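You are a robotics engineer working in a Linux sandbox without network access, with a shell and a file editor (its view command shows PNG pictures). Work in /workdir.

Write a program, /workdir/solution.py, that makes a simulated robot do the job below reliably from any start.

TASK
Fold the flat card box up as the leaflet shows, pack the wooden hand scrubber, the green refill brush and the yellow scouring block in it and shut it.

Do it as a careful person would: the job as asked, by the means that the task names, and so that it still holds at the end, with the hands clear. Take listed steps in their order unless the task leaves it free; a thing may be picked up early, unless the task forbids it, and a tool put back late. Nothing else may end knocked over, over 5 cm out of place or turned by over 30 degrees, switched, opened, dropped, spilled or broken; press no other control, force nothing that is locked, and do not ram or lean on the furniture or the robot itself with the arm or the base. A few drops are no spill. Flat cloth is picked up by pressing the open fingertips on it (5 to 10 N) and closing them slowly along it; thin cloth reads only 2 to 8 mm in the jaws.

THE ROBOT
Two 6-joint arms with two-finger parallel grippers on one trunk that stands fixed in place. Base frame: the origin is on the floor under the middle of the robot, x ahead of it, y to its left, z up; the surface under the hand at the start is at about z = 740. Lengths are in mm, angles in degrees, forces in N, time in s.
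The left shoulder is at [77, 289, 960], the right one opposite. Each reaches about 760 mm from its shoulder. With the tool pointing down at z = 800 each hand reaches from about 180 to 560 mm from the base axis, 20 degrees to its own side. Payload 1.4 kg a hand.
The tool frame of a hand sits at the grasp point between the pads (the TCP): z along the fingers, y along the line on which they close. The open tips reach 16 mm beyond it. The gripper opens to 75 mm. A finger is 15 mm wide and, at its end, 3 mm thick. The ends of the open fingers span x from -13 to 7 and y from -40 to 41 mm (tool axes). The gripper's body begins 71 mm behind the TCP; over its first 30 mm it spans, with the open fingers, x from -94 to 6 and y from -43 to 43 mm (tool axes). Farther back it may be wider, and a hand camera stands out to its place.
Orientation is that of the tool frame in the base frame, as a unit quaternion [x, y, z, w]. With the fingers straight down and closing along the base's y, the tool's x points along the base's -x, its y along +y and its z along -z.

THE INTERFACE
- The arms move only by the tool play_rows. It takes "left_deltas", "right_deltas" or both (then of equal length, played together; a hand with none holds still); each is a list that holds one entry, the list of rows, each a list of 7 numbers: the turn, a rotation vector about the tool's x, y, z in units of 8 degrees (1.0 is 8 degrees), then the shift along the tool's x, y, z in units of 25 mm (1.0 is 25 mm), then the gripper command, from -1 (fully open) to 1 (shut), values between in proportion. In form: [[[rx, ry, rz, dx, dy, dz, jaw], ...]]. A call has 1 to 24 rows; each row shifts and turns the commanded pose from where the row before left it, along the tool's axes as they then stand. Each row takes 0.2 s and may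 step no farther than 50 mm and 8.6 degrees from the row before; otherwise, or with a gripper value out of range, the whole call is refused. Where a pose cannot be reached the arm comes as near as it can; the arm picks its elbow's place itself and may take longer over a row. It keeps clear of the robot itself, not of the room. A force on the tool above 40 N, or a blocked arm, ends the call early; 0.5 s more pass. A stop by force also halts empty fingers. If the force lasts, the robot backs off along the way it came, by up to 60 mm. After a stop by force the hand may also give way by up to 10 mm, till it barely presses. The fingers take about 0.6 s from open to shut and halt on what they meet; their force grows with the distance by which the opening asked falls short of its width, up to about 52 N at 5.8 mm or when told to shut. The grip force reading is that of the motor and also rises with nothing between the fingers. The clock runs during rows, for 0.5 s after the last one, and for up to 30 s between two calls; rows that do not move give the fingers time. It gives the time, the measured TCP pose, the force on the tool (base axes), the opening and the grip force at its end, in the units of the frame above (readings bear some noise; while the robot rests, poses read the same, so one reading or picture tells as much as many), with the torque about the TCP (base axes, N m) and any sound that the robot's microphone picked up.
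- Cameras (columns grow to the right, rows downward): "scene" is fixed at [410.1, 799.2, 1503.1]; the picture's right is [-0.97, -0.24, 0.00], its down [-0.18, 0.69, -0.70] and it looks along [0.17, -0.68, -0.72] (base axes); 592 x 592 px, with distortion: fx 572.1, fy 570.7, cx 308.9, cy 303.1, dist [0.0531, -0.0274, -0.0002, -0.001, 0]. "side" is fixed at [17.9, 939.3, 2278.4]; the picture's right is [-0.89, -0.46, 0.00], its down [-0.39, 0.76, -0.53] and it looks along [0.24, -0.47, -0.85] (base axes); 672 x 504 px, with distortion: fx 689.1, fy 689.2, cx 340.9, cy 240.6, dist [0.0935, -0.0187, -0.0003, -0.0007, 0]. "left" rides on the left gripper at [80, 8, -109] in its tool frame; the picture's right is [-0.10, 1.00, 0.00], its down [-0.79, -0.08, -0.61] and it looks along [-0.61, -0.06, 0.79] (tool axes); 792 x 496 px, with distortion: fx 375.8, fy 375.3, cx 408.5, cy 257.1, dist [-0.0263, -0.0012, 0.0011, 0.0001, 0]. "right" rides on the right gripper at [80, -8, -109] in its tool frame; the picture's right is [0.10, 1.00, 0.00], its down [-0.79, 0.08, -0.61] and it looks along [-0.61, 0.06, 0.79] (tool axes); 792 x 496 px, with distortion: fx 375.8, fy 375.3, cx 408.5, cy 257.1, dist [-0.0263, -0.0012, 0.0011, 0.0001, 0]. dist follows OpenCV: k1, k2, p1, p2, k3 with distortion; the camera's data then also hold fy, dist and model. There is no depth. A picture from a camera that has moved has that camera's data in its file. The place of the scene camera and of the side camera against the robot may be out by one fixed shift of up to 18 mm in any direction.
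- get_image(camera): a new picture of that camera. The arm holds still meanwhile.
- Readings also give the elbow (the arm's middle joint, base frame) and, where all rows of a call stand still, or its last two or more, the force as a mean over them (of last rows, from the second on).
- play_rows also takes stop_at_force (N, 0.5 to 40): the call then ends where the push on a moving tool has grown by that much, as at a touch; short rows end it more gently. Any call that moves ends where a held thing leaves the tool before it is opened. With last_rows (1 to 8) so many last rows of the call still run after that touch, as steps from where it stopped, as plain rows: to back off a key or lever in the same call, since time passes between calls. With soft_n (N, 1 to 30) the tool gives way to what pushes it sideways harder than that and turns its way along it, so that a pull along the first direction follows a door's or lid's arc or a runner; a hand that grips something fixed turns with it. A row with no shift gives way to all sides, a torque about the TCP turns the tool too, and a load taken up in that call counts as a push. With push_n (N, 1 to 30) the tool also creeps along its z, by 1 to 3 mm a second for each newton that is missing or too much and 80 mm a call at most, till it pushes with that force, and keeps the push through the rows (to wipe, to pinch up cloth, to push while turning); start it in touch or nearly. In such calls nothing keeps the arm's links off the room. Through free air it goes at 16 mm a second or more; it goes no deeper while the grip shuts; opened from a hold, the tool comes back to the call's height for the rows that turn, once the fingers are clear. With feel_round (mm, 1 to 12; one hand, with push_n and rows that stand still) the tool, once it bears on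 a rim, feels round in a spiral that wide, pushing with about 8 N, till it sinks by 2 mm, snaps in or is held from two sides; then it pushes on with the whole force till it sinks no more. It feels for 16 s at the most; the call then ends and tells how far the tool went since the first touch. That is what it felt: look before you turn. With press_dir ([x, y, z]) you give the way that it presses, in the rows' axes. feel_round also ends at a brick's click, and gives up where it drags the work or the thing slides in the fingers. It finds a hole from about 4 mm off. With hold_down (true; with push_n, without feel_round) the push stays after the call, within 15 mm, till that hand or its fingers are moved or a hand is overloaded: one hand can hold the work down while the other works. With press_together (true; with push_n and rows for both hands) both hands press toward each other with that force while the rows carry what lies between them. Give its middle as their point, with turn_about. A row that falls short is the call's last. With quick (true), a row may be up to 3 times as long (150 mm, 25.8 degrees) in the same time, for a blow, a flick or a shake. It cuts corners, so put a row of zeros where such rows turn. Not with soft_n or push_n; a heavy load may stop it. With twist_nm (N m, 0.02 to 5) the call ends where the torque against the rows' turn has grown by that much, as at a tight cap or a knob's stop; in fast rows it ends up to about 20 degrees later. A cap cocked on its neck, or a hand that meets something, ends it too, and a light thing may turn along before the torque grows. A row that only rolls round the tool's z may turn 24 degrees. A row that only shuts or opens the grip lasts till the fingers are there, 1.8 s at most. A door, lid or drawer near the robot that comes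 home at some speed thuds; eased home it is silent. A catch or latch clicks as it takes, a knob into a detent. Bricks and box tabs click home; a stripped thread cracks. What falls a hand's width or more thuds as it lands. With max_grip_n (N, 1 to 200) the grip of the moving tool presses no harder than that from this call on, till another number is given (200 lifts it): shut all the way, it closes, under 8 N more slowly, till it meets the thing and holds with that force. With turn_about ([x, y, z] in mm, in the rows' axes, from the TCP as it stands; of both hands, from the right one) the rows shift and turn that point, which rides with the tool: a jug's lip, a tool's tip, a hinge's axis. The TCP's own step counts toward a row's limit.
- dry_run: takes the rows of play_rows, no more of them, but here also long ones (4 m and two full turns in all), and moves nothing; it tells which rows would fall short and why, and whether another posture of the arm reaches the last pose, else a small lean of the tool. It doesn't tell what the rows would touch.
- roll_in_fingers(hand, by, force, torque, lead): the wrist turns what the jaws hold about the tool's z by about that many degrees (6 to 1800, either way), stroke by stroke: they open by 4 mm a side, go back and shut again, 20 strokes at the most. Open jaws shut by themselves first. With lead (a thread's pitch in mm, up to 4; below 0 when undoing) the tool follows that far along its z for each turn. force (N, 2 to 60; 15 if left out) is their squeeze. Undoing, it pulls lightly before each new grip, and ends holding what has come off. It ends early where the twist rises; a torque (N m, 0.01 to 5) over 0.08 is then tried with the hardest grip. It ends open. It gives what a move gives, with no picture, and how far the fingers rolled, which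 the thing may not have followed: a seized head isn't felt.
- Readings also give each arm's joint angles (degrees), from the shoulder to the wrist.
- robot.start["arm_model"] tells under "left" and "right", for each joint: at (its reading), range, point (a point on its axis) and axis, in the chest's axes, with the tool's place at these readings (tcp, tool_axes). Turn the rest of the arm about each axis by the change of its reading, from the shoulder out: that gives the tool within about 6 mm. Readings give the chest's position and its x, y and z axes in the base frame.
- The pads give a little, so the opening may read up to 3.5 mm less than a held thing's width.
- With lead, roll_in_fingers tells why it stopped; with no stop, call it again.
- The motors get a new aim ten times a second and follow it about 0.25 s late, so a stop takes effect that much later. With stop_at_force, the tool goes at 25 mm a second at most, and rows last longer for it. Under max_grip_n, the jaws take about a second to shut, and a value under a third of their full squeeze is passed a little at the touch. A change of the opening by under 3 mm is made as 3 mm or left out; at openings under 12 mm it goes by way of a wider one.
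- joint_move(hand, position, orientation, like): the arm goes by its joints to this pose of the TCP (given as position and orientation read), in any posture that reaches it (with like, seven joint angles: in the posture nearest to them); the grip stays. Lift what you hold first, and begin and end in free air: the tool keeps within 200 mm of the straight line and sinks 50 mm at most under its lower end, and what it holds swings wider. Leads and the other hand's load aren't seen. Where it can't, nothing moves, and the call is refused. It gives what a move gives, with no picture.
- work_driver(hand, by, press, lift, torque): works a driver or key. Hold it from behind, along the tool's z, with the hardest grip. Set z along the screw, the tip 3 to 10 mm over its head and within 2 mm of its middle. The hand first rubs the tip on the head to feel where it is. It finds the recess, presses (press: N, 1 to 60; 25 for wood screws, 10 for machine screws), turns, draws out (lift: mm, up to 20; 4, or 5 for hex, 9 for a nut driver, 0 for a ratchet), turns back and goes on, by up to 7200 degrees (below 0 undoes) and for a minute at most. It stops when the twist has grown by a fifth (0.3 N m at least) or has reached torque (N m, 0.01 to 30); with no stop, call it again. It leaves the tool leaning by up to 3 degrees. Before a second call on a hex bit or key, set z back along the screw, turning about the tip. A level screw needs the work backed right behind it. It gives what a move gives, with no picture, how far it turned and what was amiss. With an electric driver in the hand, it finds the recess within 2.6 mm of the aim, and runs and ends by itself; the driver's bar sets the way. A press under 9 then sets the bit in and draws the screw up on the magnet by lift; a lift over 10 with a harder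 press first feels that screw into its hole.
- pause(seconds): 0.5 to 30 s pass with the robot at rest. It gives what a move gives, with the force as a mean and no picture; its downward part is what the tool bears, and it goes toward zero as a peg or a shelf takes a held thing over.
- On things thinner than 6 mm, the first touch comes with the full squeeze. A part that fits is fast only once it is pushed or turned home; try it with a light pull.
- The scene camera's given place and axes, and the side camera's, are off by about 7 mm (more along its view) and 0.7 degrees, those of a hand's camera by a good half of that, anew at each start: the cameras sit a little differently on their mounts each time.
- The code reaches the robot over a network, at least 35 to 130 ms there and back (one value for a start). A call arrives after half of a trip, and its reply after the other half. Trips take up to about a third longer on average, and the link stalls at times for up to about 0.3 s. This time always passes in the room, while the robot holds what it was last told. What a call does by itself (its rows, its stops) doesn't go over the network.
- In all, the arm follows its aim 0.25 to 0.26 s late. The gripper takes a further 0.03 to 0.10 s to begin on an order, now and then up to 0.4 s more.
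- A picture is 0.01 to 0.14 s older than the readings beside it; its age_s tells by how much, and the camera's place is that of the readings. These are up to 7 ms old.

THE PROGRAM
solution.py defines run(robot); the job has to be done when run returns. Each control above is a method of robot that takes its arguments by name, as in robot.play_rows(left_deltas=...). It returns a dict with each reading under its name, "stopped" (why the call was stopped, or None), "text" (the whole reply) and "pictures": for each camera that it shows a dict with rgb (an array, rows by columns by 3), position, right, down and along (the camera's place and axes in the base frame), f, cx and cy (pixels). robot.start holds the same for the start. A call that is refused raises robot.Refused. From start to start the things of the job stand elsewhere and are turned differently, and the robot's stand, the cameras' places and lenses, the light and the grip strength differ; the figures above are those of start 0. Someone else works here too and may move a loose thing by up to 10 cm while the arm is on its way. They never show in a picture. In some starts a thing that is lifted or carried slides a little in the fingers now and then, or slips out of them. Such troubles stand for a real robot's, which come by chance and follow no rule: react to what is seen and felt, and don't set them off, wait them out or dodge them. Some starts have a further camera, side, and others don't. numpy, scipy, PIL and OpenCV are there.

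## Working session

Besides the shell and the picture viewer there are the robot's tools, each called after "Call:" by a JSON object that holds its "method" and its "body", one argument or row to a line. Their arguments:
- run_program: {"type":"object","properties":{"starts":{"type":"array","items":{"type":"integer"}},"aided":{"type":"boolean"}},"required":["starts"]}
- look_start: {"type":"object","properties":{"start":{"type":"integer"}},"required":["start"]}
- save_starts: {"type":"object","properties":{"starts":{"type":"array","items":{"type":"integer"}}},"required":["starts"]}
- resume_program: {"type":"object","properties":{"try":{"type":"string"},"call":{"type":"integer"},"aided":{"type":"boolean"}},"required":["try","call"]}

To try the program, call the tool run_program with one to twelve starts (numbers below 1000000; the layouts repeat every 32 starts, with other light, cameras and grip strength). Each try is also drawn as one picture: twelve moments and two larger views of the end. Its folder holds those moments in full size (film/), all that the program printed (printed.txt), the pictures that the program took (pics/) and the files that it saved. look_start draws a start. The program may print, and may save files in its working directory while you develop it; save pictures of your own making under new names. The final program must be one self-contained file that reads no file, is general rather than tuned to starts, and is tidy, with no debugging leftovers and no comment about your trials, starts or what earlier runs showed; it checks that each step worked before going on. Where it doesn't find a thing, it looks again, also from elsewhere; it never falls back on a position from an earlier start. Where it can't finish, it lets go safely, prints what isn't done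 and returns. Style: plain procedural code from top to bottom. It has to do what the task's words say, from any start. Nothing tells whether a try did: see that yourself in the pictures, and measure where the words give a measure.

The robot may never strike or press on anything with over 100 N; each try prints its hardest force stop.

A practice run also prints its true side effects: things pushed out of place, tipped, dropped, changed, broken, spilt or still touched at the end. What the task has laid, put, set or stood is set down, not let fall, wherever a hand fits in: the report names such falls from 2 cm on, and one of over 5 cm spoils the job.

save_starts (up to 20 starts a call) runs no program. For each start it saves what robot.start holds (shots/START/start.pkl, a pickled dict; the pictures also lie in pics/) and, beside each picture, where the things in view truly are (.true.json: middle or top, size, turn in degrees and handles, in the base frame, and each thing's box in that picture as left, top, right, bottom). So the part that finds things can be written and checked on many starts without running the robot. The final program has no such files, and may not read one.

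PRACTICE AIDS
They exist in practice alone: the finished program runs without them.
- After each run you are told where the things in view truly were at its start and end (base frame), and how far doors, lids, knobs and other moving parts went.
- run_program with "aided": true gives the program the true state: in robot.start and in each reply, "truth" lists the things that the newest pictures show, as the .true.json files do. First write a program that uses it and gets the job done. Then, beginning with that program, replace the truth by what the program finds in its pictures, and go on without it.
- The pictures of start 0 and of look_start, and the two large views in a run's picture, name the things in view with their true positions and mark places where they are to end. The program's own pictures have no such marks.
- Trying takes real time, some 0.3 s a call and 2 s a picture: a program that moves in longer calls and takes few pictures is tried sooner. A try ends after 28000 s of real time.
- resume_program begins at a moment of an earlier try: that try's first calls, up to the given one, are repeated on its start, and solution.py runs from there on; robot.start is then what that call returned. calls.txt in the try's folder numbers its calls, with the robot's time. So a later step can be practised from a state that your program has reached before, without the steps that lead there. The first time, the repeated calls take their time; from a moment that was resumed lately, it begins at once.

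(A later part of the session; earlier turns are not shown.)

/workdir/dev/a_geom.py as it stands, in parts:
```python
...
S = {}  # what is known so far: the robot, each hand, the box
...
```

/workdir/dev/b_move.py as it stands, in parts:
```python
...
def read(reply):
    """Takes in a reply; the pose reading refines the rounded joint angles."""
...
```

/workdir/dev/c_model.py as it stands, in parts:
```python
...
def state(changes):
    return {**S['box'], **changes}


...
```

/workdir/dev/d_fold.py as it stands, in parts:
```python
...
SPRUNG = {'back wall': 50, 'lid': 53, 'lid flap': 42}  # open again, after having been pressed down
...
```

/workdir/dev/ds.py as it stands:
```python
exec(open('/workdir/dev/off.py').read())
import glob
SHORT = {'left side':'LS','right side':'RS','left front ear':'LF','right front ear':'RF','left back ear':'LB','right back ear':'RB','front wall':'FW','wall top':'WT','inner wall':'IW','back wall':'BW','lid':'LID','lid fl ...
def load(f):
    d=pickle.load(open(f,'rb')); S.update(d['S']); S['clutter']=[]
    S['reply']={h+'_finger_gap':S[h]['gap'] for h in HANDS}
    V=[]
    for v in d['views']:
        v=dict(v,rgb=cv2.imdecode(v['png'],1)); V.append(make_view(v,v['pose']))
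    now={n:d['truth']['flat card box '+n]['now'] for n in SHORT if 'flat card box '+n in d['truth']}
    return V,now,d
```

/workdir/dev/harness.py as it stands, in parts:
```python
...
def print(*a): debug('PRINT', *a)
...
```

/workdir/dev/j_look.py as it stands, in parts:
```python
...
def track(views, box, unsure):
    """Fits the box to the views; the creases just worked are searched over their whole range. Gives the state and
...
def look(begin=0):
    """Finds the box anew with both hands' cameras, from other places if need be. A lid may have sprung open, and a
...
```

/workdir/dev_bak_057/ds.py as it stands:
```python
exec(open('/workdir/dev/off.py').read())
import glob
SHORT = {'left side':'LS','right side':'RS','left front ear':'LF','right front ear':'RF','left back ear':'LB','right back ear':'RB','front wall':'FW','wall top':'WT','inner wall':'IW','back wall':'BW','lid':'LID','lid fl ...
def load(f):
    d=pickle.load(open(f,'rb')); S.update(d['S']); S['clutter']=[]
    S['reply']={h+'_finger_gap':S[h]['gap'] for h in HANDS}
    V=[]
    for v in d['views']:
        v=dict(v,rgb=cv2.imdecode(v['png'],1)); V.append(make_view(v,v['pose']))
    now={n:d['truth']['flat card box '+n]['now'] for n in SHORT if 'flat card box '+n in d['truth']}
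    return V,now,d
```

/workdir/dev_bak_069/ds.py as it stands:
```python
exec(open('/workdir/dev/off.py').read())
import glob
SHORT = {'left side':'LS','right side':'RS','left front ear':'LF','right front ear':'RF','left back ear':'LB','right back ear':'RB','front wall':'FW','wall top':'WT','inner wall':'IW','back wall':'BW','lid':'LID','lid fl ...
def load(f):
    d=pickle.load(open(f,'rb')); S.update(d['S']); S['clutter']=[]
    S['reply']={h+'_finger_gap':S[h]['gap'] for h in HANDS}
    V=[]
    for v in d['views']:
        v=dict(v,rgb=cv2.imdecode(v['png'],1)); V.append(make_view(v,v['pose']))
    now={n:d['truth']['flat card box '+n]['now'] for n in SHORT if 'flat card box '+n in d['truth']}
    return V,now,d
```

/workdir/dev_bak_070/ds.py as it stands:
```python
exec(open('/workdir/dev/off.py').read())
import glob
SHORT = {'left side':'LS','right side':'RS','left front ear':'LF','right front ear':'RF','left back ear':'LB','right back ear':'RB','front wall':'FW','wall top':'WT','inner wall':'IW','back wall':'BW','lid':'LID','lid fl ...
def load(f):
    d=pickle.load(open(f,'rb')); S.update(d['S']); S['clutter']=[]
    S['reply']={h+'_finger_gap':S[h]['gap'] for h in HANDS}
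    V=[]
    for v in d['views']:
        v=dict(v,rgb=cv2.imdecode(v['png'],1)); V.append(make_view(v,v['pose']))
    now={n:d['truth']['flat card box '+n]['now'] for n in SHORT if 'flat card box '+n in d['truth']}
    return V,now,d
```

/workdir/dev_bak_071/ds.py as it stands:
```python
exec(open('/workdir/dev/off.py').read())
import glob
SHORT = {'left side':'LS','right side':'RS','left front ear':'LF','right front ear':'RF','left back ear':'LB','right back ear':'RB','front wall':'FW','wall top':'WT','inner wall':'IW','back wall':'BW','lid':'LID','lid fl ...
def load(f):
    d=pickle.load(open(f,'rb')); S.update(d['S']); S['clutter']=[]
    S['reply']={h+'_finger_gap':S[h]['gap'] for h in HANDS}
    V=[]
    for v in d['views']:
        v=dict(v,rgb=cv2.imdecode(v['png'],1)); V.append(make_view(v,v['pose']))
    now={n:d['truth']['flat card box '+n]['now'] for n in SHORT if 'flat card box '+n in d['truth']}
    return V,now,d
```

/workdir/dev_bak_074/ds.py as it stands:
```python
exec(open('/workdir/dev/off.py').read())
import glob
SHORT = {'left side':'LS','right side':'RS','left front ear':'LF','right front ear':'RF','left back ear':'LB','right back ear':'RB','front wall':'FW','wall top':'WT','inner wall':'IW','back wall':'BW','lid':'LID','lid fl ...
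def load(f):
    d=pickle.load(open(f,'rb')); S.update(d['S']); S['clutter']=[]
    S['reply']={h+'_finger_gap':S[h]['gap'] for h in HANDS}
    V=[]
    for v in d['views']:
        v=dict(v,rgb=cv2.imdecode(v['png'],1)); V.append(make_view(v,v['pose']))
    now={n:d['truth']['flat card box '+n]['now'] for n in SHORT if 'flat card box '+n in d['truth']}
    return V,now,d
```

View /tmp/a.png

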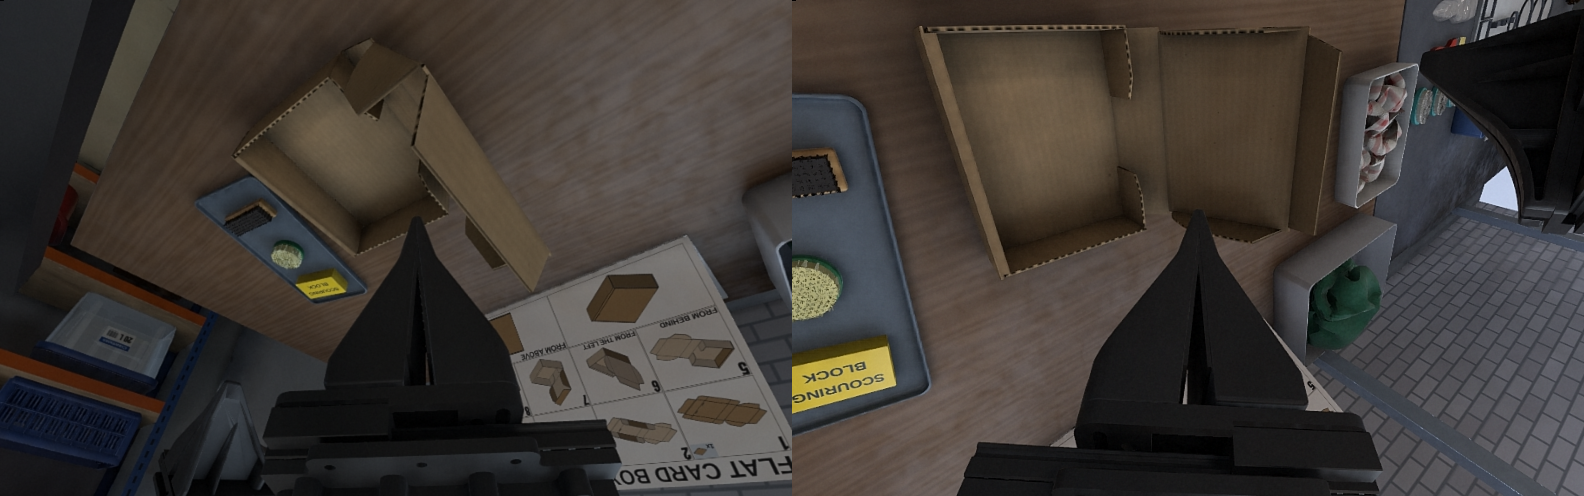

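```bash
cd /workdir/dev; cat > /tmp/e7.py <<'E'
exec(open('/workdir/dev/ds.py').read())
import re
K=['back wall','lid','lid flap']
part=int(sys.argv[1])
for r in sorted(glob.glob('/workdir/runs/06[3-7]*_start*')+glob.glob('/workdir/runs/07*_start*'))[part::2]:
    try: L=open(r+'/log.txt').read()
    except: continue
    for n in re.findall(r'#(\d+) look.*FL=',L)[:4]:
        V,now,d=load(r+'/v%03d.pkl'%int(n))
        if any(k not in now for k in K[:2]): continue
        t=np.array([now.get(k,np.nan) for k in K])
        guesses = [S['box']] + [state(SPRUNG)] * int(S['box']['lid'] > 45)
        A=[track(V,g,S['unsure']) for g in guesses]
        B=[track(V,g,[]) for g in guesses]
        def e(F): b,s=max(F,key=second); return np.array([b[k] for k in K])-t,s
        (a,sa),(b,sb),(c,sc)=e(A),e(B),e(A+B)
        print(r[-12:],n,t.round(),'| %s %.2f | %s %.2f | %s'%(a.round(),sa,b.round(),sb,c.round()),'BAD'*int(np.nanmax(np.abs(a))>5.5),'STILL'*int(np.nanmax(np.abs(c))>5.5),flush=True)
E
(OPENBLAS_NUM_THREADS=1 timeout 560 python3 /tmp/e7.py 0 > /tmp/l0.txt 2>&1 &) ; OPENBLAS_NUM_THREADS=1 timeout 560 python3 /tmp/e7.py 1 > /tmp/l1.txt 2>&1; sleep 10; cat /tmp/l[01].txt | wc -l; grep -h "BAD\|STILL\|Error" /tmp/l[01].txt; cat /tmp/l[01].txt | awk -F'|' '{n=split($2,a," "); if (a[n]<0.8) print}' | grep -v BAD
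```

```text
97
/063_start29 91 [88. 94. 86.] | [ -1.  -0. -45.] 0.83 | [-0. -0.  2.] 0.90 | [-0. -0.  2.] BAD 
/063_start30 92 [88. 94. 86.] | [ -1.   0. -16.] 0.98 | [-0. -0.  2.] 0.98 | [ -1.   0. -16.] BAD STILL
/064_start11 82 [88. 93. 87.] | [ -0.  -0. -11.] 0.97 | [-0. -0.  1.] 0.97 | [ -0.  -0. -11.] BAD STILL
/064_start26 96 [88. 95. 85.] | [  1.  -3. -13.] 0.94 | [-0. -1.  3.] 0.96 | [-0. -1.  3.] BAD 
065_start100 88 [88. 95. 85.] | [ -0.  -0. -17.] 0.91 | [-0. -0.  3.] 0.91 | [ -0.  -0. -17.] BAD STILL
065_start113 80 [88. 95. 85.] | [ -1.  -0. -16.] 0.94 | [-0. -1.  3.] 0.93 | [ -1.  -0. -16.] BAD STILL
065_start118 69 [88. 95. 85.] | [ -0.  -0. -13.] 0.96 | [-0. -0.  3.] 0.96 | [ -0.  -0. -13.] BAD STILL
065_start120 59 [88. 95. 85.] | [ -0.  -0. -13.] 0.87 | [-0. -0.  3.] 0.87 | [ -0.  -0. -13.] BAD STILL
066_start110 8 [88. 95. 85.] | [  0.  -0. -13.] 0.91 | [-0. -0.  3.] 0.90 | [  0.  -0. -13.] BAD STILL
067_start133 62 [88. 95. 85.] | [-1.  0.  7.] 0.93 | [-1. -0.  3.] 0.93 | [-1. -0.  3.] BAD 
067_start145 77 [88. 95. 85.] | [ 1. -5. -9.] 0.90 | [-0. -1.  3.] 0.88 | [ 1. -5. -9.] BAD STILL
067_start160 59 [88. 95. 85.] | [ -1.   0. -16.] 0.98 | [-1. -0.  3.] 0.98 | [ -1.   0. -16.] BAD STILL
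070_start321 92 [88. 95. 85.] | [ -1.  -0. -16.] 0.94 | [-1. -0.  3.] 0.93 | [ -1.  -0. -16.] BAD STILL
070_start325 94 [88. 93. 86.] | [-0. -0. 10.] 0.96 | [-0. -0.  1.] 0.95 | [-0. -0. 10.] BAD STILL
070_start334 92 [88. 95. 85.] | [ -1.   0. -15.] 0.92 | [-1. -0.  3.] 0.94 | [-1. -0.  3.] BAD 
070_start340 93 [88. 94. 85.] | [ -1.  -0. -16.] 0.93 | [-1. -0.  3.] 0.93 | [-1. -0.  3.] BAD 
070_start343 85 [88. 95. 85.] | [ -1.   0. -17.] 0.89 | [-1.  0.  3.] 0.96 | [-1.  0.  3.] BAD 
070_start351 92 [88. 95. 85.] | [ -1.   0. -17.] 0.96 | [-1.  0.  3.] 0.96 | [ -1.   0. -17.] BAD STILL
071_start323 97 [88. 95. 85.] | [  0.  -1. -13.] 0.89 | [ 0. -1.  3.] 0.88 | [  0.  -1. -13.] BAD STILL
071_start329 94 [88. 95. 85.] | [ -1.   0. -15.] 0.87 | [-0.  0.  3.] 0.97 | [-0.  0.  3.] BAD 
071_start336 91 [88. 94. 86.] | [ -0.  -1. -16.] 0.92 | [-0. -1.  2.] 0.92 | [ -0.  -1. -16.] BAD STILL
071_start338 95 [88. 94. 86.] | [ -1.   0. -18.] 0.86 | [-0.  0.  2.] 0.85 | [ -1.   0. -18.] BAD STILL
071_start346 104 [88. 94. 86.] | [ -1.  -0. -17.] 0.91 | [-1. -0.  2.] 0.91 | [-1. -0.  2.] BAD 
071_start369 123 [88. 94. 86.] | [ -1.  -0. -10.] 0.93 | [-1.  0.  2.] 0.93 | [ -1.  -0. -10.] BAD STILL
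073_start327 12 [88. 95. 85.] | [ -1.   0. -15.] 0.83 | [-1.  0.  3.] 0.85 | [-1.  0.  3.] BAD 
074_start387 58 [40. 24. 45.] | [-33.  57.   2.] 0.68 | [-3.  3. -1.] 0.92 | [-3.  3. -1.] BAD 
074_start387 64 [41. 24. 45.] | [-23.  48.  -0.] 0.64 | [-23.  48.  -0.] 0.64 | [-23.  48.  -0.] BAD STILL
074_start391 59 [88. 94. 86.] | [ -1.   0. -14.] 0.97 | [-1.  0.  2.] 0.97 | [ -1.   0. -14.] BAD STILL
074_start409 72 [88. 93. 86.] | [ -1.  -1. -14.] 0.95 | [-1. -0.  2.] 0.95 | [ -1.  -1. -14.] BAD STILL
/063_start21 93 [88. 94. 86.] | [ -1.  -0. -16.] 0.96 | [-1. -0.  2.] 0.96 | [ -1.  -0. -16.] BAD STILL
/063_start37 96 [88. 94. 86.] | [ -1.  -0. -18.] 0.92 | [-1. -0.  2.] 0.91 | [ -1.  -0. -18.] BAD STILL
/064_start15 82 [88. 95. 85.] | [ -1.   0. -16.] 0.86 | [-1.  0.  3.] 0.93 | [-1.  0.  3.] BAD 
/064_start27 89 [88. 95. 85.] | [ -1.  -6. -34.] 0.82 | [-1.  0.  3.] 0.78 | [ -1.  -6. -34.] BAD STILL
/064_start49 94 [51. 52. 36.] | [-6.  3.  0.] 0.94 | [-7.  4.  1.] 0.94 | [-6.  3.  0.] BAD STILL
/064_start49 102 [51. 52. 38.] | [-6.  2.  9.] 0.94 | [-7.  3.  8.] 0.94 | [-6.  2.  9.] BAD STILL
/064_start67 85 [88. 95. 85.] | [  0.  -0. -13.] 0.88 | [ 0. -0.  3.] 0.88 | [  0.  -0. -13.] BAD STILL
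065_start112 58 [88. 95. 85.] | [ -1.  -0. -15.] 0.95 | [-1. -0.  3.] 0.95 | [-1. -0.  3.] BAD 
065_start116 61 [88. 94. 85.] | [ -1.   0. -13.] 0.94 | [-1.  0.  3.] 0.94 | [ -1.   0. -13.] BAD STILL
065_start127 58 [88. 94. 86.] | [ -1.  -0. -18.] 0.97 | [-1. -0.  3.] 0.97 | [ -1.  -0. -18.] BAD STILL
065_start129 58 [88. 95. 85.] | [ -1.   0. -16.] 0.97 | [-1.  0.  3.] 0.97 | [-1.  0.  3.] BAD 
067_start130 62 [88. 95. 85.] | [ -0.  -0. -14.] 0.97 | [-0. -0.  3.] 0.98 | [-0. -0.  3.] BAD 
067_start132 61 [88. 91. 88.] | [ -0.   0. -20.] 0.95 | [-0.  1. -0.] 0.95 | [-0.  1. -0.] BAD 
067_start136 66 [88. 95. 85.] | [ -0.  -0. -14.] 0.96 | [ 0. -1.  3.] 0.95 | [ -0.  -0. -14.] BAD STILL
067_start142 58 [88. 95. 85.] | [ -1.  -0. -15.] 0.94 | [-1. -0.  3.] 0.94 | [-1. -0.  3.] BAD 
070_start320 104 [88. 95. 85.] | [ -1.   0. -17.] 0.95 | [-1.  0.  3.] 0.95 | [ -1.   0. -17.] BAD STILL
070_start324 94 [88. 95. 85.] | [ -1.   0. -15.] 0.92 | [-1. -0.  3.] 0.92 | [ -1.   0. -15.] BAD STILL
070_start328 105 [88. 95. 85.] | [ -1.  -0. -13.] 0.93 | [-1. -0.  3.] 0.93 | [ -1.  -0. -13.] BAD STILL
071_start322 97 [88. 94. 86.] | [ -0.  -0. -14.] 0.86 | [-0. -0.  2.] 0.85 | [ -0.  -0. -14.] BAD STILL
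071_start335 87 [88. 95. 85.] | [ -1.   0. -15.] 0.97 | [-1.  0.  3.] 0.97 | [-1.  0.  3.] BAD 
071_start337 140 [88. 94. 85.] | [-1.  0.  7.] 0.70 | [-1. -0.  3.] 0.68 | [-1.  0.  7.] BAD STILL
071_start344 89 [88. 95. 85.] | [ -1.  -0. -16.] 0.97 | [-2. -0.  3.] 0.97 | [-2. -0.  3.] BAD 
071_start347 122 [88. 94. 86.] | [ -0.  -0. -15.] 0.94 | [-0. -0.  2.] 0.94 | [ -0.  -0. -15.] BAD STILL
072_start327 9 [88. 93. 87.] | [  0.  -0. -21.] 0.89 | [-1.  0.  1.] 0.90 | [-1.  0.  1.] BAD 
074_start347 67 [88. 95. 85.] | [  1.  -8. -24.] 0.97 | [ 1. -4.  3.] 0.97 | [ 1. -4.  3.] BAD 
074_start389 59 [88. 95. 85.] | [ -1.   0. -17.] 0.91 | [-1. -0.  3.] 0.94 | [-1. -0.  3.] BAD 
074_start396 54 [88. 95. 85.] | [ -1.   0. -17.] 0.94 | [-1. -0.  3.] 0.94 | [ -1.   0. -17.] BAD STILL
074_start401 81 [88. 94. 86.] | [ -1.   0. -19.] 0.66 | [-1. -0.  2.] 0.73 | [-1. -0.  2.] BAD 
074_start413 59 [88. 95. 85.] | [ -1.   0. -16.] 0.87 | [-0. -0.  3.] 0.94 | [-0. -0.  3.] BAD 
```

```bash
cd /workdir; ls; ls dev; cat dev/parts.txt; wc -l dev/*.py | tail -30
```

```text
__pycache__
dev
dev_bak_057
dev_bak_058
dev_bak_061
dev_bak_063
dev_bak_064
dev_bak_065
dev_bak_067
dev_bak_068
dev_bak_069
dev_bak_070
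dev_bak_071
dev_bak_074
geo.py
ov.py
pics
runs
shots
solution.py
solution_069.py
start0
a_geom.py
allmock.sh
astcheck.py
att.py
b.sh
b_move.py
c_model.py
ck.sh
cl.py
d_fold.py
draw.py
ds.py
e_pack.py
ed.py
f1.py
f2.py
f3.py
f4.py
f5.py
f_shut.py
final.py
fr.py
g_see.py
h_start.py
harness.py
head.txt
i_items.py
j_look.py
k_main.py
m17.py
m17b.py
m17c.py
m2.py
m3.py
maps.py
mk.sh
mk0.py
mksum.py
mock.py
mock2.py
off.py
old
parts.txt
pk.py
pr.py
pr.sh
realviews.py
sh.py
sheet.py
sub.py
t1.py
t10.py
t11.py
t12.py
t13.py
t14.py
t15.py
t16.py
t17.py
t2.py
t3.py
t4.py
t5.py
t6.py
t7.py
t8.py
t9.py
vlib.py
vs.py
x1.py
x2.py
x3.py
x4.py
y1.py
y2.py
y3.py
y4.py
y5.py
y6.py
z1.py
z2.py
z3.py
a_geom.py b_move.py c_model.py g_see.py h_start.py i_items.py j_look.py d_fold.py e_pack.py f_shut.py k_main.py
     8 dev/t12.py
     4 dev/t13.py
     9 dev/t14.py
     6 dev/t15.py
    12 dev/t16.py
    13 dev/t17.py
    15 dev/t2.py
    11 dev/t3.py
    19 dev/t4.py
     9 dev/t5.py
     6 dev/t6.py
    16 dev/t7.py
    16 dev/t8.py
    12 dev/t9.py
    28 dev/vlib.py
    11 dev/vs.py
    16 dev/x1.py
    18 dev/x2.py
    13 dev/x3.py
    13 dev/x4.py
     7 dev/y1.py
     5 dev/y2.py
    11 dev/y3.py
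     8 dev/y4.py
    14 dev/y5.py
    13 dev/y6.py
    12 dev/z1.py
    11 dev/z2.py
     9 dev/z3.py
  3363 total
```

```bash
cd /workdir/dev; cat j_look.py; cat f_shut.py; cat k_main.py
```

```text
# ---------------------------------------------------------------- keeping track of the box

ANGLES = np.arange(0, 113, 4)
LOOKS = [(-10, 30, 0, 340), (-30, 15, 50, 400), (10, 40, -50, 400)]


def track(views, box, unsure):
    """Fits the box to the views; the creases just worked are searched over their whole range. Gives the state and
    the share of its silhouette that was found."""
    place = dict(x=12, y=12, yaw=5)
    box = fit_box(views, box, place, reaches=(20, 14, 10, 7))[0]
    for names, angles in unsure:
        box = scan_angles(views, box, names, angles)
    loose = {name: 5 for name in sorted(S['loose']) if box[name] != 0}
    box, _, _, found = fit_box(views, box, {**place, **loose}, reaches=(10, 7, 5, 4, 4))
    if box['tip'] > 10:
        box['tip'] = box['back wall'] = (box['tip'] + box['back wall']) / 2
    else:
        box['tip'] = 0
    return box, sum(f.sum() for f in found) / (sum(len(f) for f in found) + 1)


def look(begin=0):
    """Finds the box anew with both hands' cameras, from other places if need be. A lid may have sprung open, and a
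    tipped tray may have come down."""
    S['loose'].update(name for names, _ in S['unsure'] for name in names)
    guesses = [S['box']] + [state(SPRUNG)] * int(S['box']['lid'] > 45)
    shown = [(box, S['loose'] | {'base'}) for box in guesses]
    shown += [(with_angles(S['box'], names, angle), names)
              for names, angles in S['unsure'] for angle in angles[[0, -1]]]
    points = np.vstack([apply(T, RIM[name]) for box, names in shown
                        for name, T in panel_poses(box).items() if name in names])
    every = [([name], ANGLES) for name in PANELS if name in S['loose']]
    for wanted in np.roll(LOOKS, -begin, 0):
        left = viewpoint('left', points, wanted)
        right = viewpoint('right', points, wanted, arm_balls('left', left, 75))
        travel('right', right, 0)
        travel('left', left, 0)
        views = [take_view(h) for h in HANDS]
        debug_views(views, True)
        fits = [track(views, guess, S['unsure']) for guess in guesses]
        if max(fits, key=second)[1] < .75:
            others = [locate_box(views, guess, 125, 40) for guess in guesses]
            others += [state({'tip': 0})] * bool(S['box']['tip'])
            fits += [track(views, guess, S['unsure']) for guess in others]
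        box, share = max(fits, key=second)
        if share < .55:
            box, share = max((box, share), track(views, box, S['unsure'] + every), key=second)
        debug_box('look %.2f' % share, box)
        if share > .55:
            S.update(box=box, unsure=[])
            return
    raise Setback('the box is not to be seen as it should be')


def approach(h, T, distance, gap):
    """Goes to within this distance of a pose and makes sure from there that the box is where it was. A poor view is
    not heeded again where a proper look has since found the box unmoved."""
    travel(h, joints(h, stand_off(h, T, distance)), gap)
    view, place = take_view(h), blank_pose()[:3, 3]
    box, _, _, (found,) = fit_box([view], S['box'], dict(x=4, y=4, yaw=2))
    debug_views([view], None)
    debug_box('glance %s %d/%d' % (h, found.sum(), len(found)), box, False)
    if (len(found) <= 25 or found.mean() > .3) and norm(blank_pose(box)[:3, 3] - place) < 12:
        S['box'] = box
    elif norm(place - S['doubted']) > 6:
        S['doubted'] = place
        raise Setback('the box has moved')


# ---------------------------------------------------------------- shutting the lid

ASTRIDE = 56  # opening with one fingertip on the lid and one behind the back wall
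SHUTTING = [{'back wall': 90, 'lid': 45}, {'lid': 62}, {'lid flap': 80}, {'lid': 64, 'lid flap': 106}, {'lid': 76},
            {'lid': 90, 'lid flap': 90}]


def astride_poses(P, k):
    """The parameters: lean along the crease, which finger, place along the crease."""
    box = stages(SHUTTING, k)
    tilt = np.degrees(np.arccos(np.clip((1 + 50 * sind(box['lid'])) / (ASTRIDE + 1.2), 0, 1)))
    tilt = np.where(np.asarray(k) < 2, np.interp(k, [0, 2], [np.clip(115 - lid_slope(), 55, 75), 38]), tilt)
    return pusher('lid', face('lid', box, 50, P[..., 2], .5), tilt, P[..., 0], P[..., 1], -ASTRIDE / 2 - 1.2)


def tuck_poses(P, k):
    """The fingertips go well into the flap's place, as the back wall gives way. The parameters: lean along the crease,
    which way round the hand is, place along the crease, tilt."""
    points = face('lid flap', stages(SHUTTING, k), 28, P[..., 2], np.interp(k, [2, 4, 5], [1, -4, -1.5]))
    return pusher('lid', points, P[..., 3], P[..., 0], P[..., 1], 0)


def plan_shut(h, *_):
    """This hand lowers the lid; the other one backs the front wall and then tucks the flap in."""
    k, late = np.array([0, 1, 2, 5.]), np.array([2, 3, 4, 5.])
    P, value = plan_stroke(h, lambda P: astride_poses(P, k), ASTRIDE, stages(SHUTTING, k), (-20, -1, -15), (20, 1, 15),
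                           lambda P: (P[:, 0] / 40)**2 + (P[:, 2] / 60)**2)
    if value < poor():
        return value, h
    work = swept_balls(h, astride_poses(P, k), ASTRIDE, -8 * outward('lid') - 5 * UP)
    Q, tuck = plan_stroke(OTHER[h], lambda Q: tuck_poses(Q, late), 0, stages(SHUTTING, late), (-30, -1, -15, -50),
                          (30, 1, 15, -20), lambda Q: (((Q - [0, 0, 0, -30]) / 60)**2).sum(1), other=work)
    spot, held = plan_hold(OTHER[h], work, stages(SHUTTING, [0, 1, 1.5, 2]), (-10, -86), (10, -86), (0, -86), height=0)
    return value + tuck + held / 2, h, P, Q, spot


def press_lid(h, P, finger, ks, force, most):
    for k in ks:
        ways = plane('lid', stages(SHUTTING, k))[:, :3, 2]
        force = push(h, astride_poses(P, k), ways, force, most=most, point=finger)
        debug(' [k%.1f %.1fN]' % (k[-1], force), end='')
    show('lid', h, finger, OTHER[h])
    if force > .6 * most:
        raise Setback('the lid does not go down')


def tuck_flap(h, P, Q, finger):
    """The other hand bends the flap in and takes the lid down with it, while this one backs the box. A flap that
    lands on the front wall is pushed farther in."""
    g, out, start = OTHER[h], outward('lid'), tuck_poses(Q, 2)
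    travel(g, joints(g, stand_off(g, start, 50)), 0)
    go(g, backed(start, 5), exact=True)
    force, deeper, (backing, _) = 0, 1.5 * (S['attempt'] % 3), split_load(h, S[h]['q'], S[h]['load'], finger)
    for k in np.linspace(2, 5, 37)[1:].reshape(-1, 3):
        slid = shift(out * (out @ (apply(true_pose(h), finger) - apply(astride_poses(P, k[0]), finger)) + deeper))
        ways = -plane('lid', stages(SHUTTING, k))[:, :3, 0]
        before, force = force, push(g, slid @ tuck_poses(Q, k), ways, force, most=11)
        deeper += 3 * (k[-1] > 4 and (true_pose(g) - tuck_poses(Q, k[-1]))[2, 3] > 5.5)
        path = joints(h, astride_poses(P, k))
        backing = backing - (force - before) * (ways[-1] @ out) * out
        follow(h, path, load=load_for(h, path, backing, finger), tail=1)
        give = np.radians(jacobian(h, path[-1], finger)[:3] @ load_for(h, path[-1], np.eye(3), finger).T)
        backing = backing + .5 * np.linalg.solve(give, lag(h, path[-1], finger))
        show('k%.2f %.1fN back %s' % (k[-1], force, blank_pose()[:3, :3].T @ backing), g, TIP, g if k[-1] in (3, 4, 5) else None)


def shut_lid(_, __, h, P, Q, spot):
    if S['box']['lid flap'] < 24:
        return work(['lid flap'], plan_flap, fold_flap, 0, LID_HOME, creased)
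    g, out = OTHER[h], outward('lid')
    finger = TIP - [0, (ASTRIDE / 2 + 1.2) * np.sign(P[1]), 0]
    hold(g, spot, force=14)
    behind = shift(-15 * plane('lid')[:3, 2])
    approach(h, behind @ astride_poses(P, 0), 40, ASTRIDE)
    S['unsure'] = LID_UNSURE
    go(h, behind @ astride_poses(P, 0), exact=True)
    go(h, astride_poses(P, 0), step=5)
    press_lid(h, P, finger, np.linspace(0, 2, 25)[1:].reshape(-1, 4), 1, 9)
    let_go(g)
    tuck_flap(h, P, Q, finger)
    S['box'].update({'back wall': 89, 'lid': 91, 'lid flap': 88})
    path = joints(h, astride_poses(P, np.array([5.1, 5.2])))
    follow(h, path, load=load_for(h, path, -5 * UP - 2 * out, finger))
    go(g, shift(10 * UP - 10 * out) @ true_pose(g), step=4)
    go(g, shift(70 * UP) @ true_pose(g))
    press_lid(h, P, finger, np.linspace(5.2, 6, 9)[1:].reshape(-1, 2), 5, 12)
    back_off(h, 50)


def is_shut(*_):
    return S['box']['back wall'] > 75 and lid_slope() > 160


# ---------------------------------------------------------------- the job

def withdraw():
    """Takes the load off both hands, frees the fingers and backs them off."""
    for h in sorted(HANDS, key=lambda h: 'holds' in S[h]):
        S[h].pop('holds', None)
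        try:
            unload(h)
            if opening(h) > 1:
                set_gap(h, min(opening(h) + 20, 75))
            if apply(true_pose(h), TIP)[2] < TABLE + 110 or clearance(h, S[h]['q'], opening(h)) < 30:
                back_off(h, 70)
        except Setback as setback:
            print(setback)


def recover(setback, chance=0):
    """Gets the hands clear after a setback and finds the box again."""
    print(setback)
    withdraw()
    try:
        look(chance)
    except Setback as another:
        if chance == 3:
            raise
        recover(another, chance + 1)


def work(names, plan, act, goal, homes, done):
    """Works on these creases till done(name, tries) holds for each, looking after every stroke. Where the arms
    can't do any of them as the box lies, or keep failing there, it is moved toward a home; a crease that springs back
    is bent farther."""
    tries, attempts, goals = dict.fromkeys(names, 0), dict.fromkeys(names, 0), dict.fromkeys(names, goal)

    def choose():
        plans = []
        for name in left:
            plans += [(*plan(h, name, goals[name]), name) for h in HANDS]
            if max(plans, key=first)[0] > GOOD:
                break
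        return max(plans, key=first)

    for _ in range(2 * len(names) + 8):
        left = sorted((name for name in names if not done(name, tries[name])), key=attempts.get)
        if not left:
            return
        name, S['attempt'] = left[0], attempts[left[0]]
        try:
            value, *how, name = choose()
            stuck = attempts[name] in (3, 6)
            if value < GOOD or stuck:
                debug('  in place', name, round(value, 2))
                relocate(homes, lambda: choose()[0], None if stuck else value)
                value, *how, name = choose()
            if done(name, tries[name]):
                continue
            if value < poor():
                raise Setback(f'the {name} is out of reach')
            debug('==', name, goals[name], *[a for a in how if np.size(a) < 9], round(value, 2))
            S['attempt'] = attempts[name]
            act(name, goals[name], *how)
            tries[name] += 1
            S['doubted'] = 0
            look()
            if goal > 100 and S['box'][name] > 60:
                goals[name] = min(goals[name] + 6, 171)
        except Setback as setback:
            recover(setback)
        attempts[name] += 1
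    if not all(done(name, tries[name]) for name in left):
        raise Setback(f'the {" and the ".join(left)} could not be folded')


def reaches(angle, leeway=4):
    """The test that a crease has got so far; one that springs back each time is let off a little."""
    return lambda name, tries: S['box'][name] > angle - leeway * min(max(tries - 1, 0), 3)


def fold_wings():
    """The wings are folded with the tray tipped onto its back wall; one that comes down too soon is tipped again."""
    for _ in range(3):
        work(['back wall'], plan_tipping, tip_tray, 0, TIP_HOME, is_tipped)
        work(WINGS, plan_side, fold_side, 167, WING_HOME, lambda *wing: is_down() or reaches(88, 1)(*wing))
        if all(S['box'][name] > 85 for name in WINGS):
            return
    raise Setback('the tray does not stay tipped')


def pack_all():
    """Takes the things in turn, the handiest first. After a setback the box is looked for, and brought back if it has
    been moved."""
    attempts = dict.fromkeys(ITEMS, 0)

    def trouble(name):
        return attempts[name] - 3 * in_box(S[name]) + 1.5 * (best_grasp(name, S[name])[0] < GOOD)

    for _ in range(20):
        name = min(attempts, key=trouble)
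        S['attempt'] = attempts[name]
        attempts[name] += 1
        try:
            if pack_next(name):
                del attempts[name]
        except Setback as setback:
            recover(setback)
            if max(plan_shut(h)[0] for h in HANDS) < GOOD:
                work(['lid'], plan_shut, lambda *_: None, 0, LID_HOME, lambda _, tries: tries)
        if not attempts:
            S['packed'] = True
            return
    raise Setback(f'the {" and the ".join(attempts)} could not be packed')


EAR_HOME, FRONT_HOME, TIP_HOME = [(405, 100, -95)], [(380, 100, 0)], [(390, 110, -35)]  # where both arms work best
WING_HOME, LID_HOME = [(290, 110, -100), (530, 220, 90)], [(390, 110, -8)]
STEPS = [
    ('folding the sides up', lambda: work(SIDES, plan_side, fold_side, 151, EAR_HOME, reaches(78))),
    ('folding the ears in', lambda: work(EARS, plan_ear, fold_ear, 160, EAR_HOME, reaches(72))),
    ('setting the sides upright', lambda: work(SIDES, plan_upright, set_upright, 0, EAR_HOME, is_upright)),
    ('rolling the front wall', lambda: work(['front wall'], plan_front, fold_front, 0, FRONT_HOME, is_seated)),
    ('folding the back wall and the wings', fold_wings),
    ('laying the tray down', lambda: work(['base'], plan_lowering, lower_tray, 0, LID_HOME, is_down)),
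    ('folding the flap in', lambda: work(['lid flap'], plan_flap, fold_flap, 0, LID_HOME, creased)),
    ('packing', pack_all),
    ('shutting the lid', lambda: work(['lid'], plan_shut, shut_lid, 0, LID_HOME, is_shut))]


def run(robot):
    done = 0
    try:
        start_up(robot)
        for _, step in STEPS:
            step()
            done += 1
    except (Setback, robot.Refused) as setback:
        print(f'{setback}. Not done:', ', '.join(name for name, _ in STEPS[done:]))
        withdraw()
```

```bash
cd /workdir/dev; grep -n "def creasing" -B22 -A75 d_fold.py; cat b.sh; cat sub.py; cat final.py
```

```text
633-    """The tray is laid down only on bare table, and where the lid can be shut."""
634-    value, *how = plan_carry([{'tip': 0}], [h])
635-    value += min(box_room(state({'tip': 0})) / 12 - 1, 0) * 2
636-    if value > poor():
637-        box, S['box'] = S['box'], state({'tip': 0, **CREASED})
638-        value, S['box'] = min(value, max(plan_shut(h)[0] for h in HANDS)), box
639-    return value, *how
640-
641-
642-def lower_tray(_, __, *how):
643-    S['unsure'] = [(['tip'], np.array([0, S['box']['tip']]))]
644-    carry([{'tip': 0}], *how)
645-
646-
647-def is_down(*_):
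648-    return not S['box']['tip']
649-
650-
651-def lid_slope():
652-    return S['box']['back wall'] + S['box']['lid']
653-
654-
655:def creasing():
656-    """The changes that crease lid and flap. A lid that has sunk back is bent farther the next time."""
657-    more = 8 * (S['attempt'] % 3)
658-    return [{'back wall': 45, 'lid': 25, 'lid flap': 0}, {'back wall': 45 - more, 'lid': 63 + more},
659-            {'back wall': 38, 'lid': 18, 'lid flap': 95}]
660-
661-
662-def plan_flap(h, name, _):
663-    """The other hand holds the base down; once the box is packed, by the scouring block."""
664-    value, _, _, P = plan_pinch(h, name, creasing(), 18, 30, 40)
665-    boxes = stages(creasing(), np.arange(0, 3.1, .5))
666-    work = swept_balls(h, pinch_poses(name, boxes, P), 20)
667-    block = np.array(ITEMS['yellow scouring block'][2])
668-    where = (block - 8, block + 8, block, (300, 300), 21) if S['packed'] else ((-50, -40), (50, 30))
669-    spot, held = plan_hold(OTHER[h], work, boxes, *where) if value > poor() else (None, 0)
670-    return value + held, h, P, spot
671-
672-
673-def fold_flap(name, _, h, P, spot):
674-    """Creases lid and flap only so far that the flap will press on the inner wall and keep the lid shut."""
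675-    hold(OTHER[h], spot)
676-    S['unsure'] = LID_UNSURE
677-    lead(h, name, P, creasing() + [{'back wall': 45, 'lid': 25, 'lid flap': 50}])
678-    S['box'].update(CREASED)
679-    let_go(OTHER[h])
680-
681-
682-def creased(name, tries):
683-    """The lid must stand high enough for a hand to get behind it."""
684-    return S['box'][name] > 28 - 2 * tries and lid_slope() > 52 - 2 * tries
#!/bin/bash
# b.sh [STOP] [RUN STEP]   (env SHOWS=0 to skip the debug pictures)
cd /workdir/dev; r=None; [ -n "$2" ] && r="('$2', $3)"
{ cat $(cat parts.txt) harness.py; echo "STOP, RESUME, SHOWS = ${1:-None}, $r, ${SHOWS:-1}"; [ -n "$EXTRA" ] && cat $EXTRA; } > ../solution.py; python3 -m py_compile ../solution.py
def sub(f,*pairs):
    f='/workdir/dev/'+f; s=open(f).read()
    for a,b in zip(pairs[::2],pairs[1::2]):
        assert s.count(a)==1,(f,a,s.count(a)); s=s.replace(a,b)
    open(f,'w').write(s)
def cut(f,a,b,new):
    f='/workdir/dev/'+f; s=open(f).read(); i=s.index(a); j=s.index(b,i) if b else len(s)
    open(f,'w').write(s[:i]+new+s[j:])
# final.py : builds the finished program from the parts, without the debug lines
import re,subprocess
src=''.join(open('/workdir/dev/'+p).read() for p in open('/workdir/dev/parts.txt').read().split())
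src=''.join(l for l in src.splitlines(True) if not re.match(r'\s*(debug\w*|show|checkpoint)\(',l))
head=open('/workdir/dev/head.txt').read()
open('/workdir/solution.py','w').write(head+src)
compile(src,'s','exec')
assert not re.search(r'debug|show\(|checkpoint|RESUME',src), re.findall(r'.*(?:debug|show\(|checkpoint|RESUME).*',src)
print(len(src.splitlines()),'lines; longest',max(map(len,src.splitlines())))
```

```bash
cd /workdir; grep -n "CHECKPOINT" runs/074_start387/log.txt; sed -n '/CHECKPOINT 6/,/CHECKPOINT 7/p' runs/074_start387/log.txt | cut -c1-260 | head -30; grep -n -E " (1528|1529|1601|1602|1762)\.[0-9]" runs/074_start387/calls.txt | cut -c1-120
```

```text
23:CHECKPOINT 0 124.6 real 143 cpu 18 ['233308', '211576']
56:CHECKPOINT 1 356.6 real 452 cpu 31 ['233308', '212468']
97:CHECKPOINT 2 641.6 real 833 cpu 60 ['233308', '212484']
102:CHECKPOINT 3 675.2 real 869 cpu 61 ['233308', '212484']
165:CHECKPOINT 4 999.6 real 1309 cpu 92 ['233308', '212504']
220:CHECKPOINT 5 1419.9 real 1820 cpu 120 ['233308', '212568']
232:CHECKPOINT 6 1528.9 real 1951 cpu 133 ['233308', '212568']
239:CHECKPOINT 7 1601.9 real 2052 cpu 139 ['233308', '212572']
271:CHECKPOINT 8 1762.1 real 2218 cpu 145 ['233308', '212572']
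CHECKPOINT 6 1528.9 real 1951 cpu 133 ['233308', '212568']
== lid flap 0 left [18.  -0.8 27.   0.7] -0.7
  #56 glance right 69/83 at 390 111 -7 err [-3.8  5.   0. ]
    holds tip [30.9 -0.6  9. ] F [-1. -3. 24.]
  #57 glance left 107/113 at 392 107 -9 err [-1.5  1.1 -1.3]
 [0N 2.2] [1N 2.2] [2N 2.2] [2N 2.2] [2N 2.2] [2N 2.2] [2N 2.2] [2N 2.2]    led tip [  4.2 151.6 189.3] F [-3.  1. -1.]
  #58 look 0.69 at 392 113 -7 err [-2.2  5.7 -0.1] LS=90 RS=90 LF=80(90) RF=90 LB=91(87) RB=93 FW=90 WT=84(81) IW=96 BW=9(40) LID=79(24) FL=48(45) LW=93 RW=96
CHECKPOINT 7 1601.9 real 2052 cpu 139 ['233308', '212572']
830:830 1528.9 s pause
870:870 1601.9 s pause
955:955 1762.1 s pause
```

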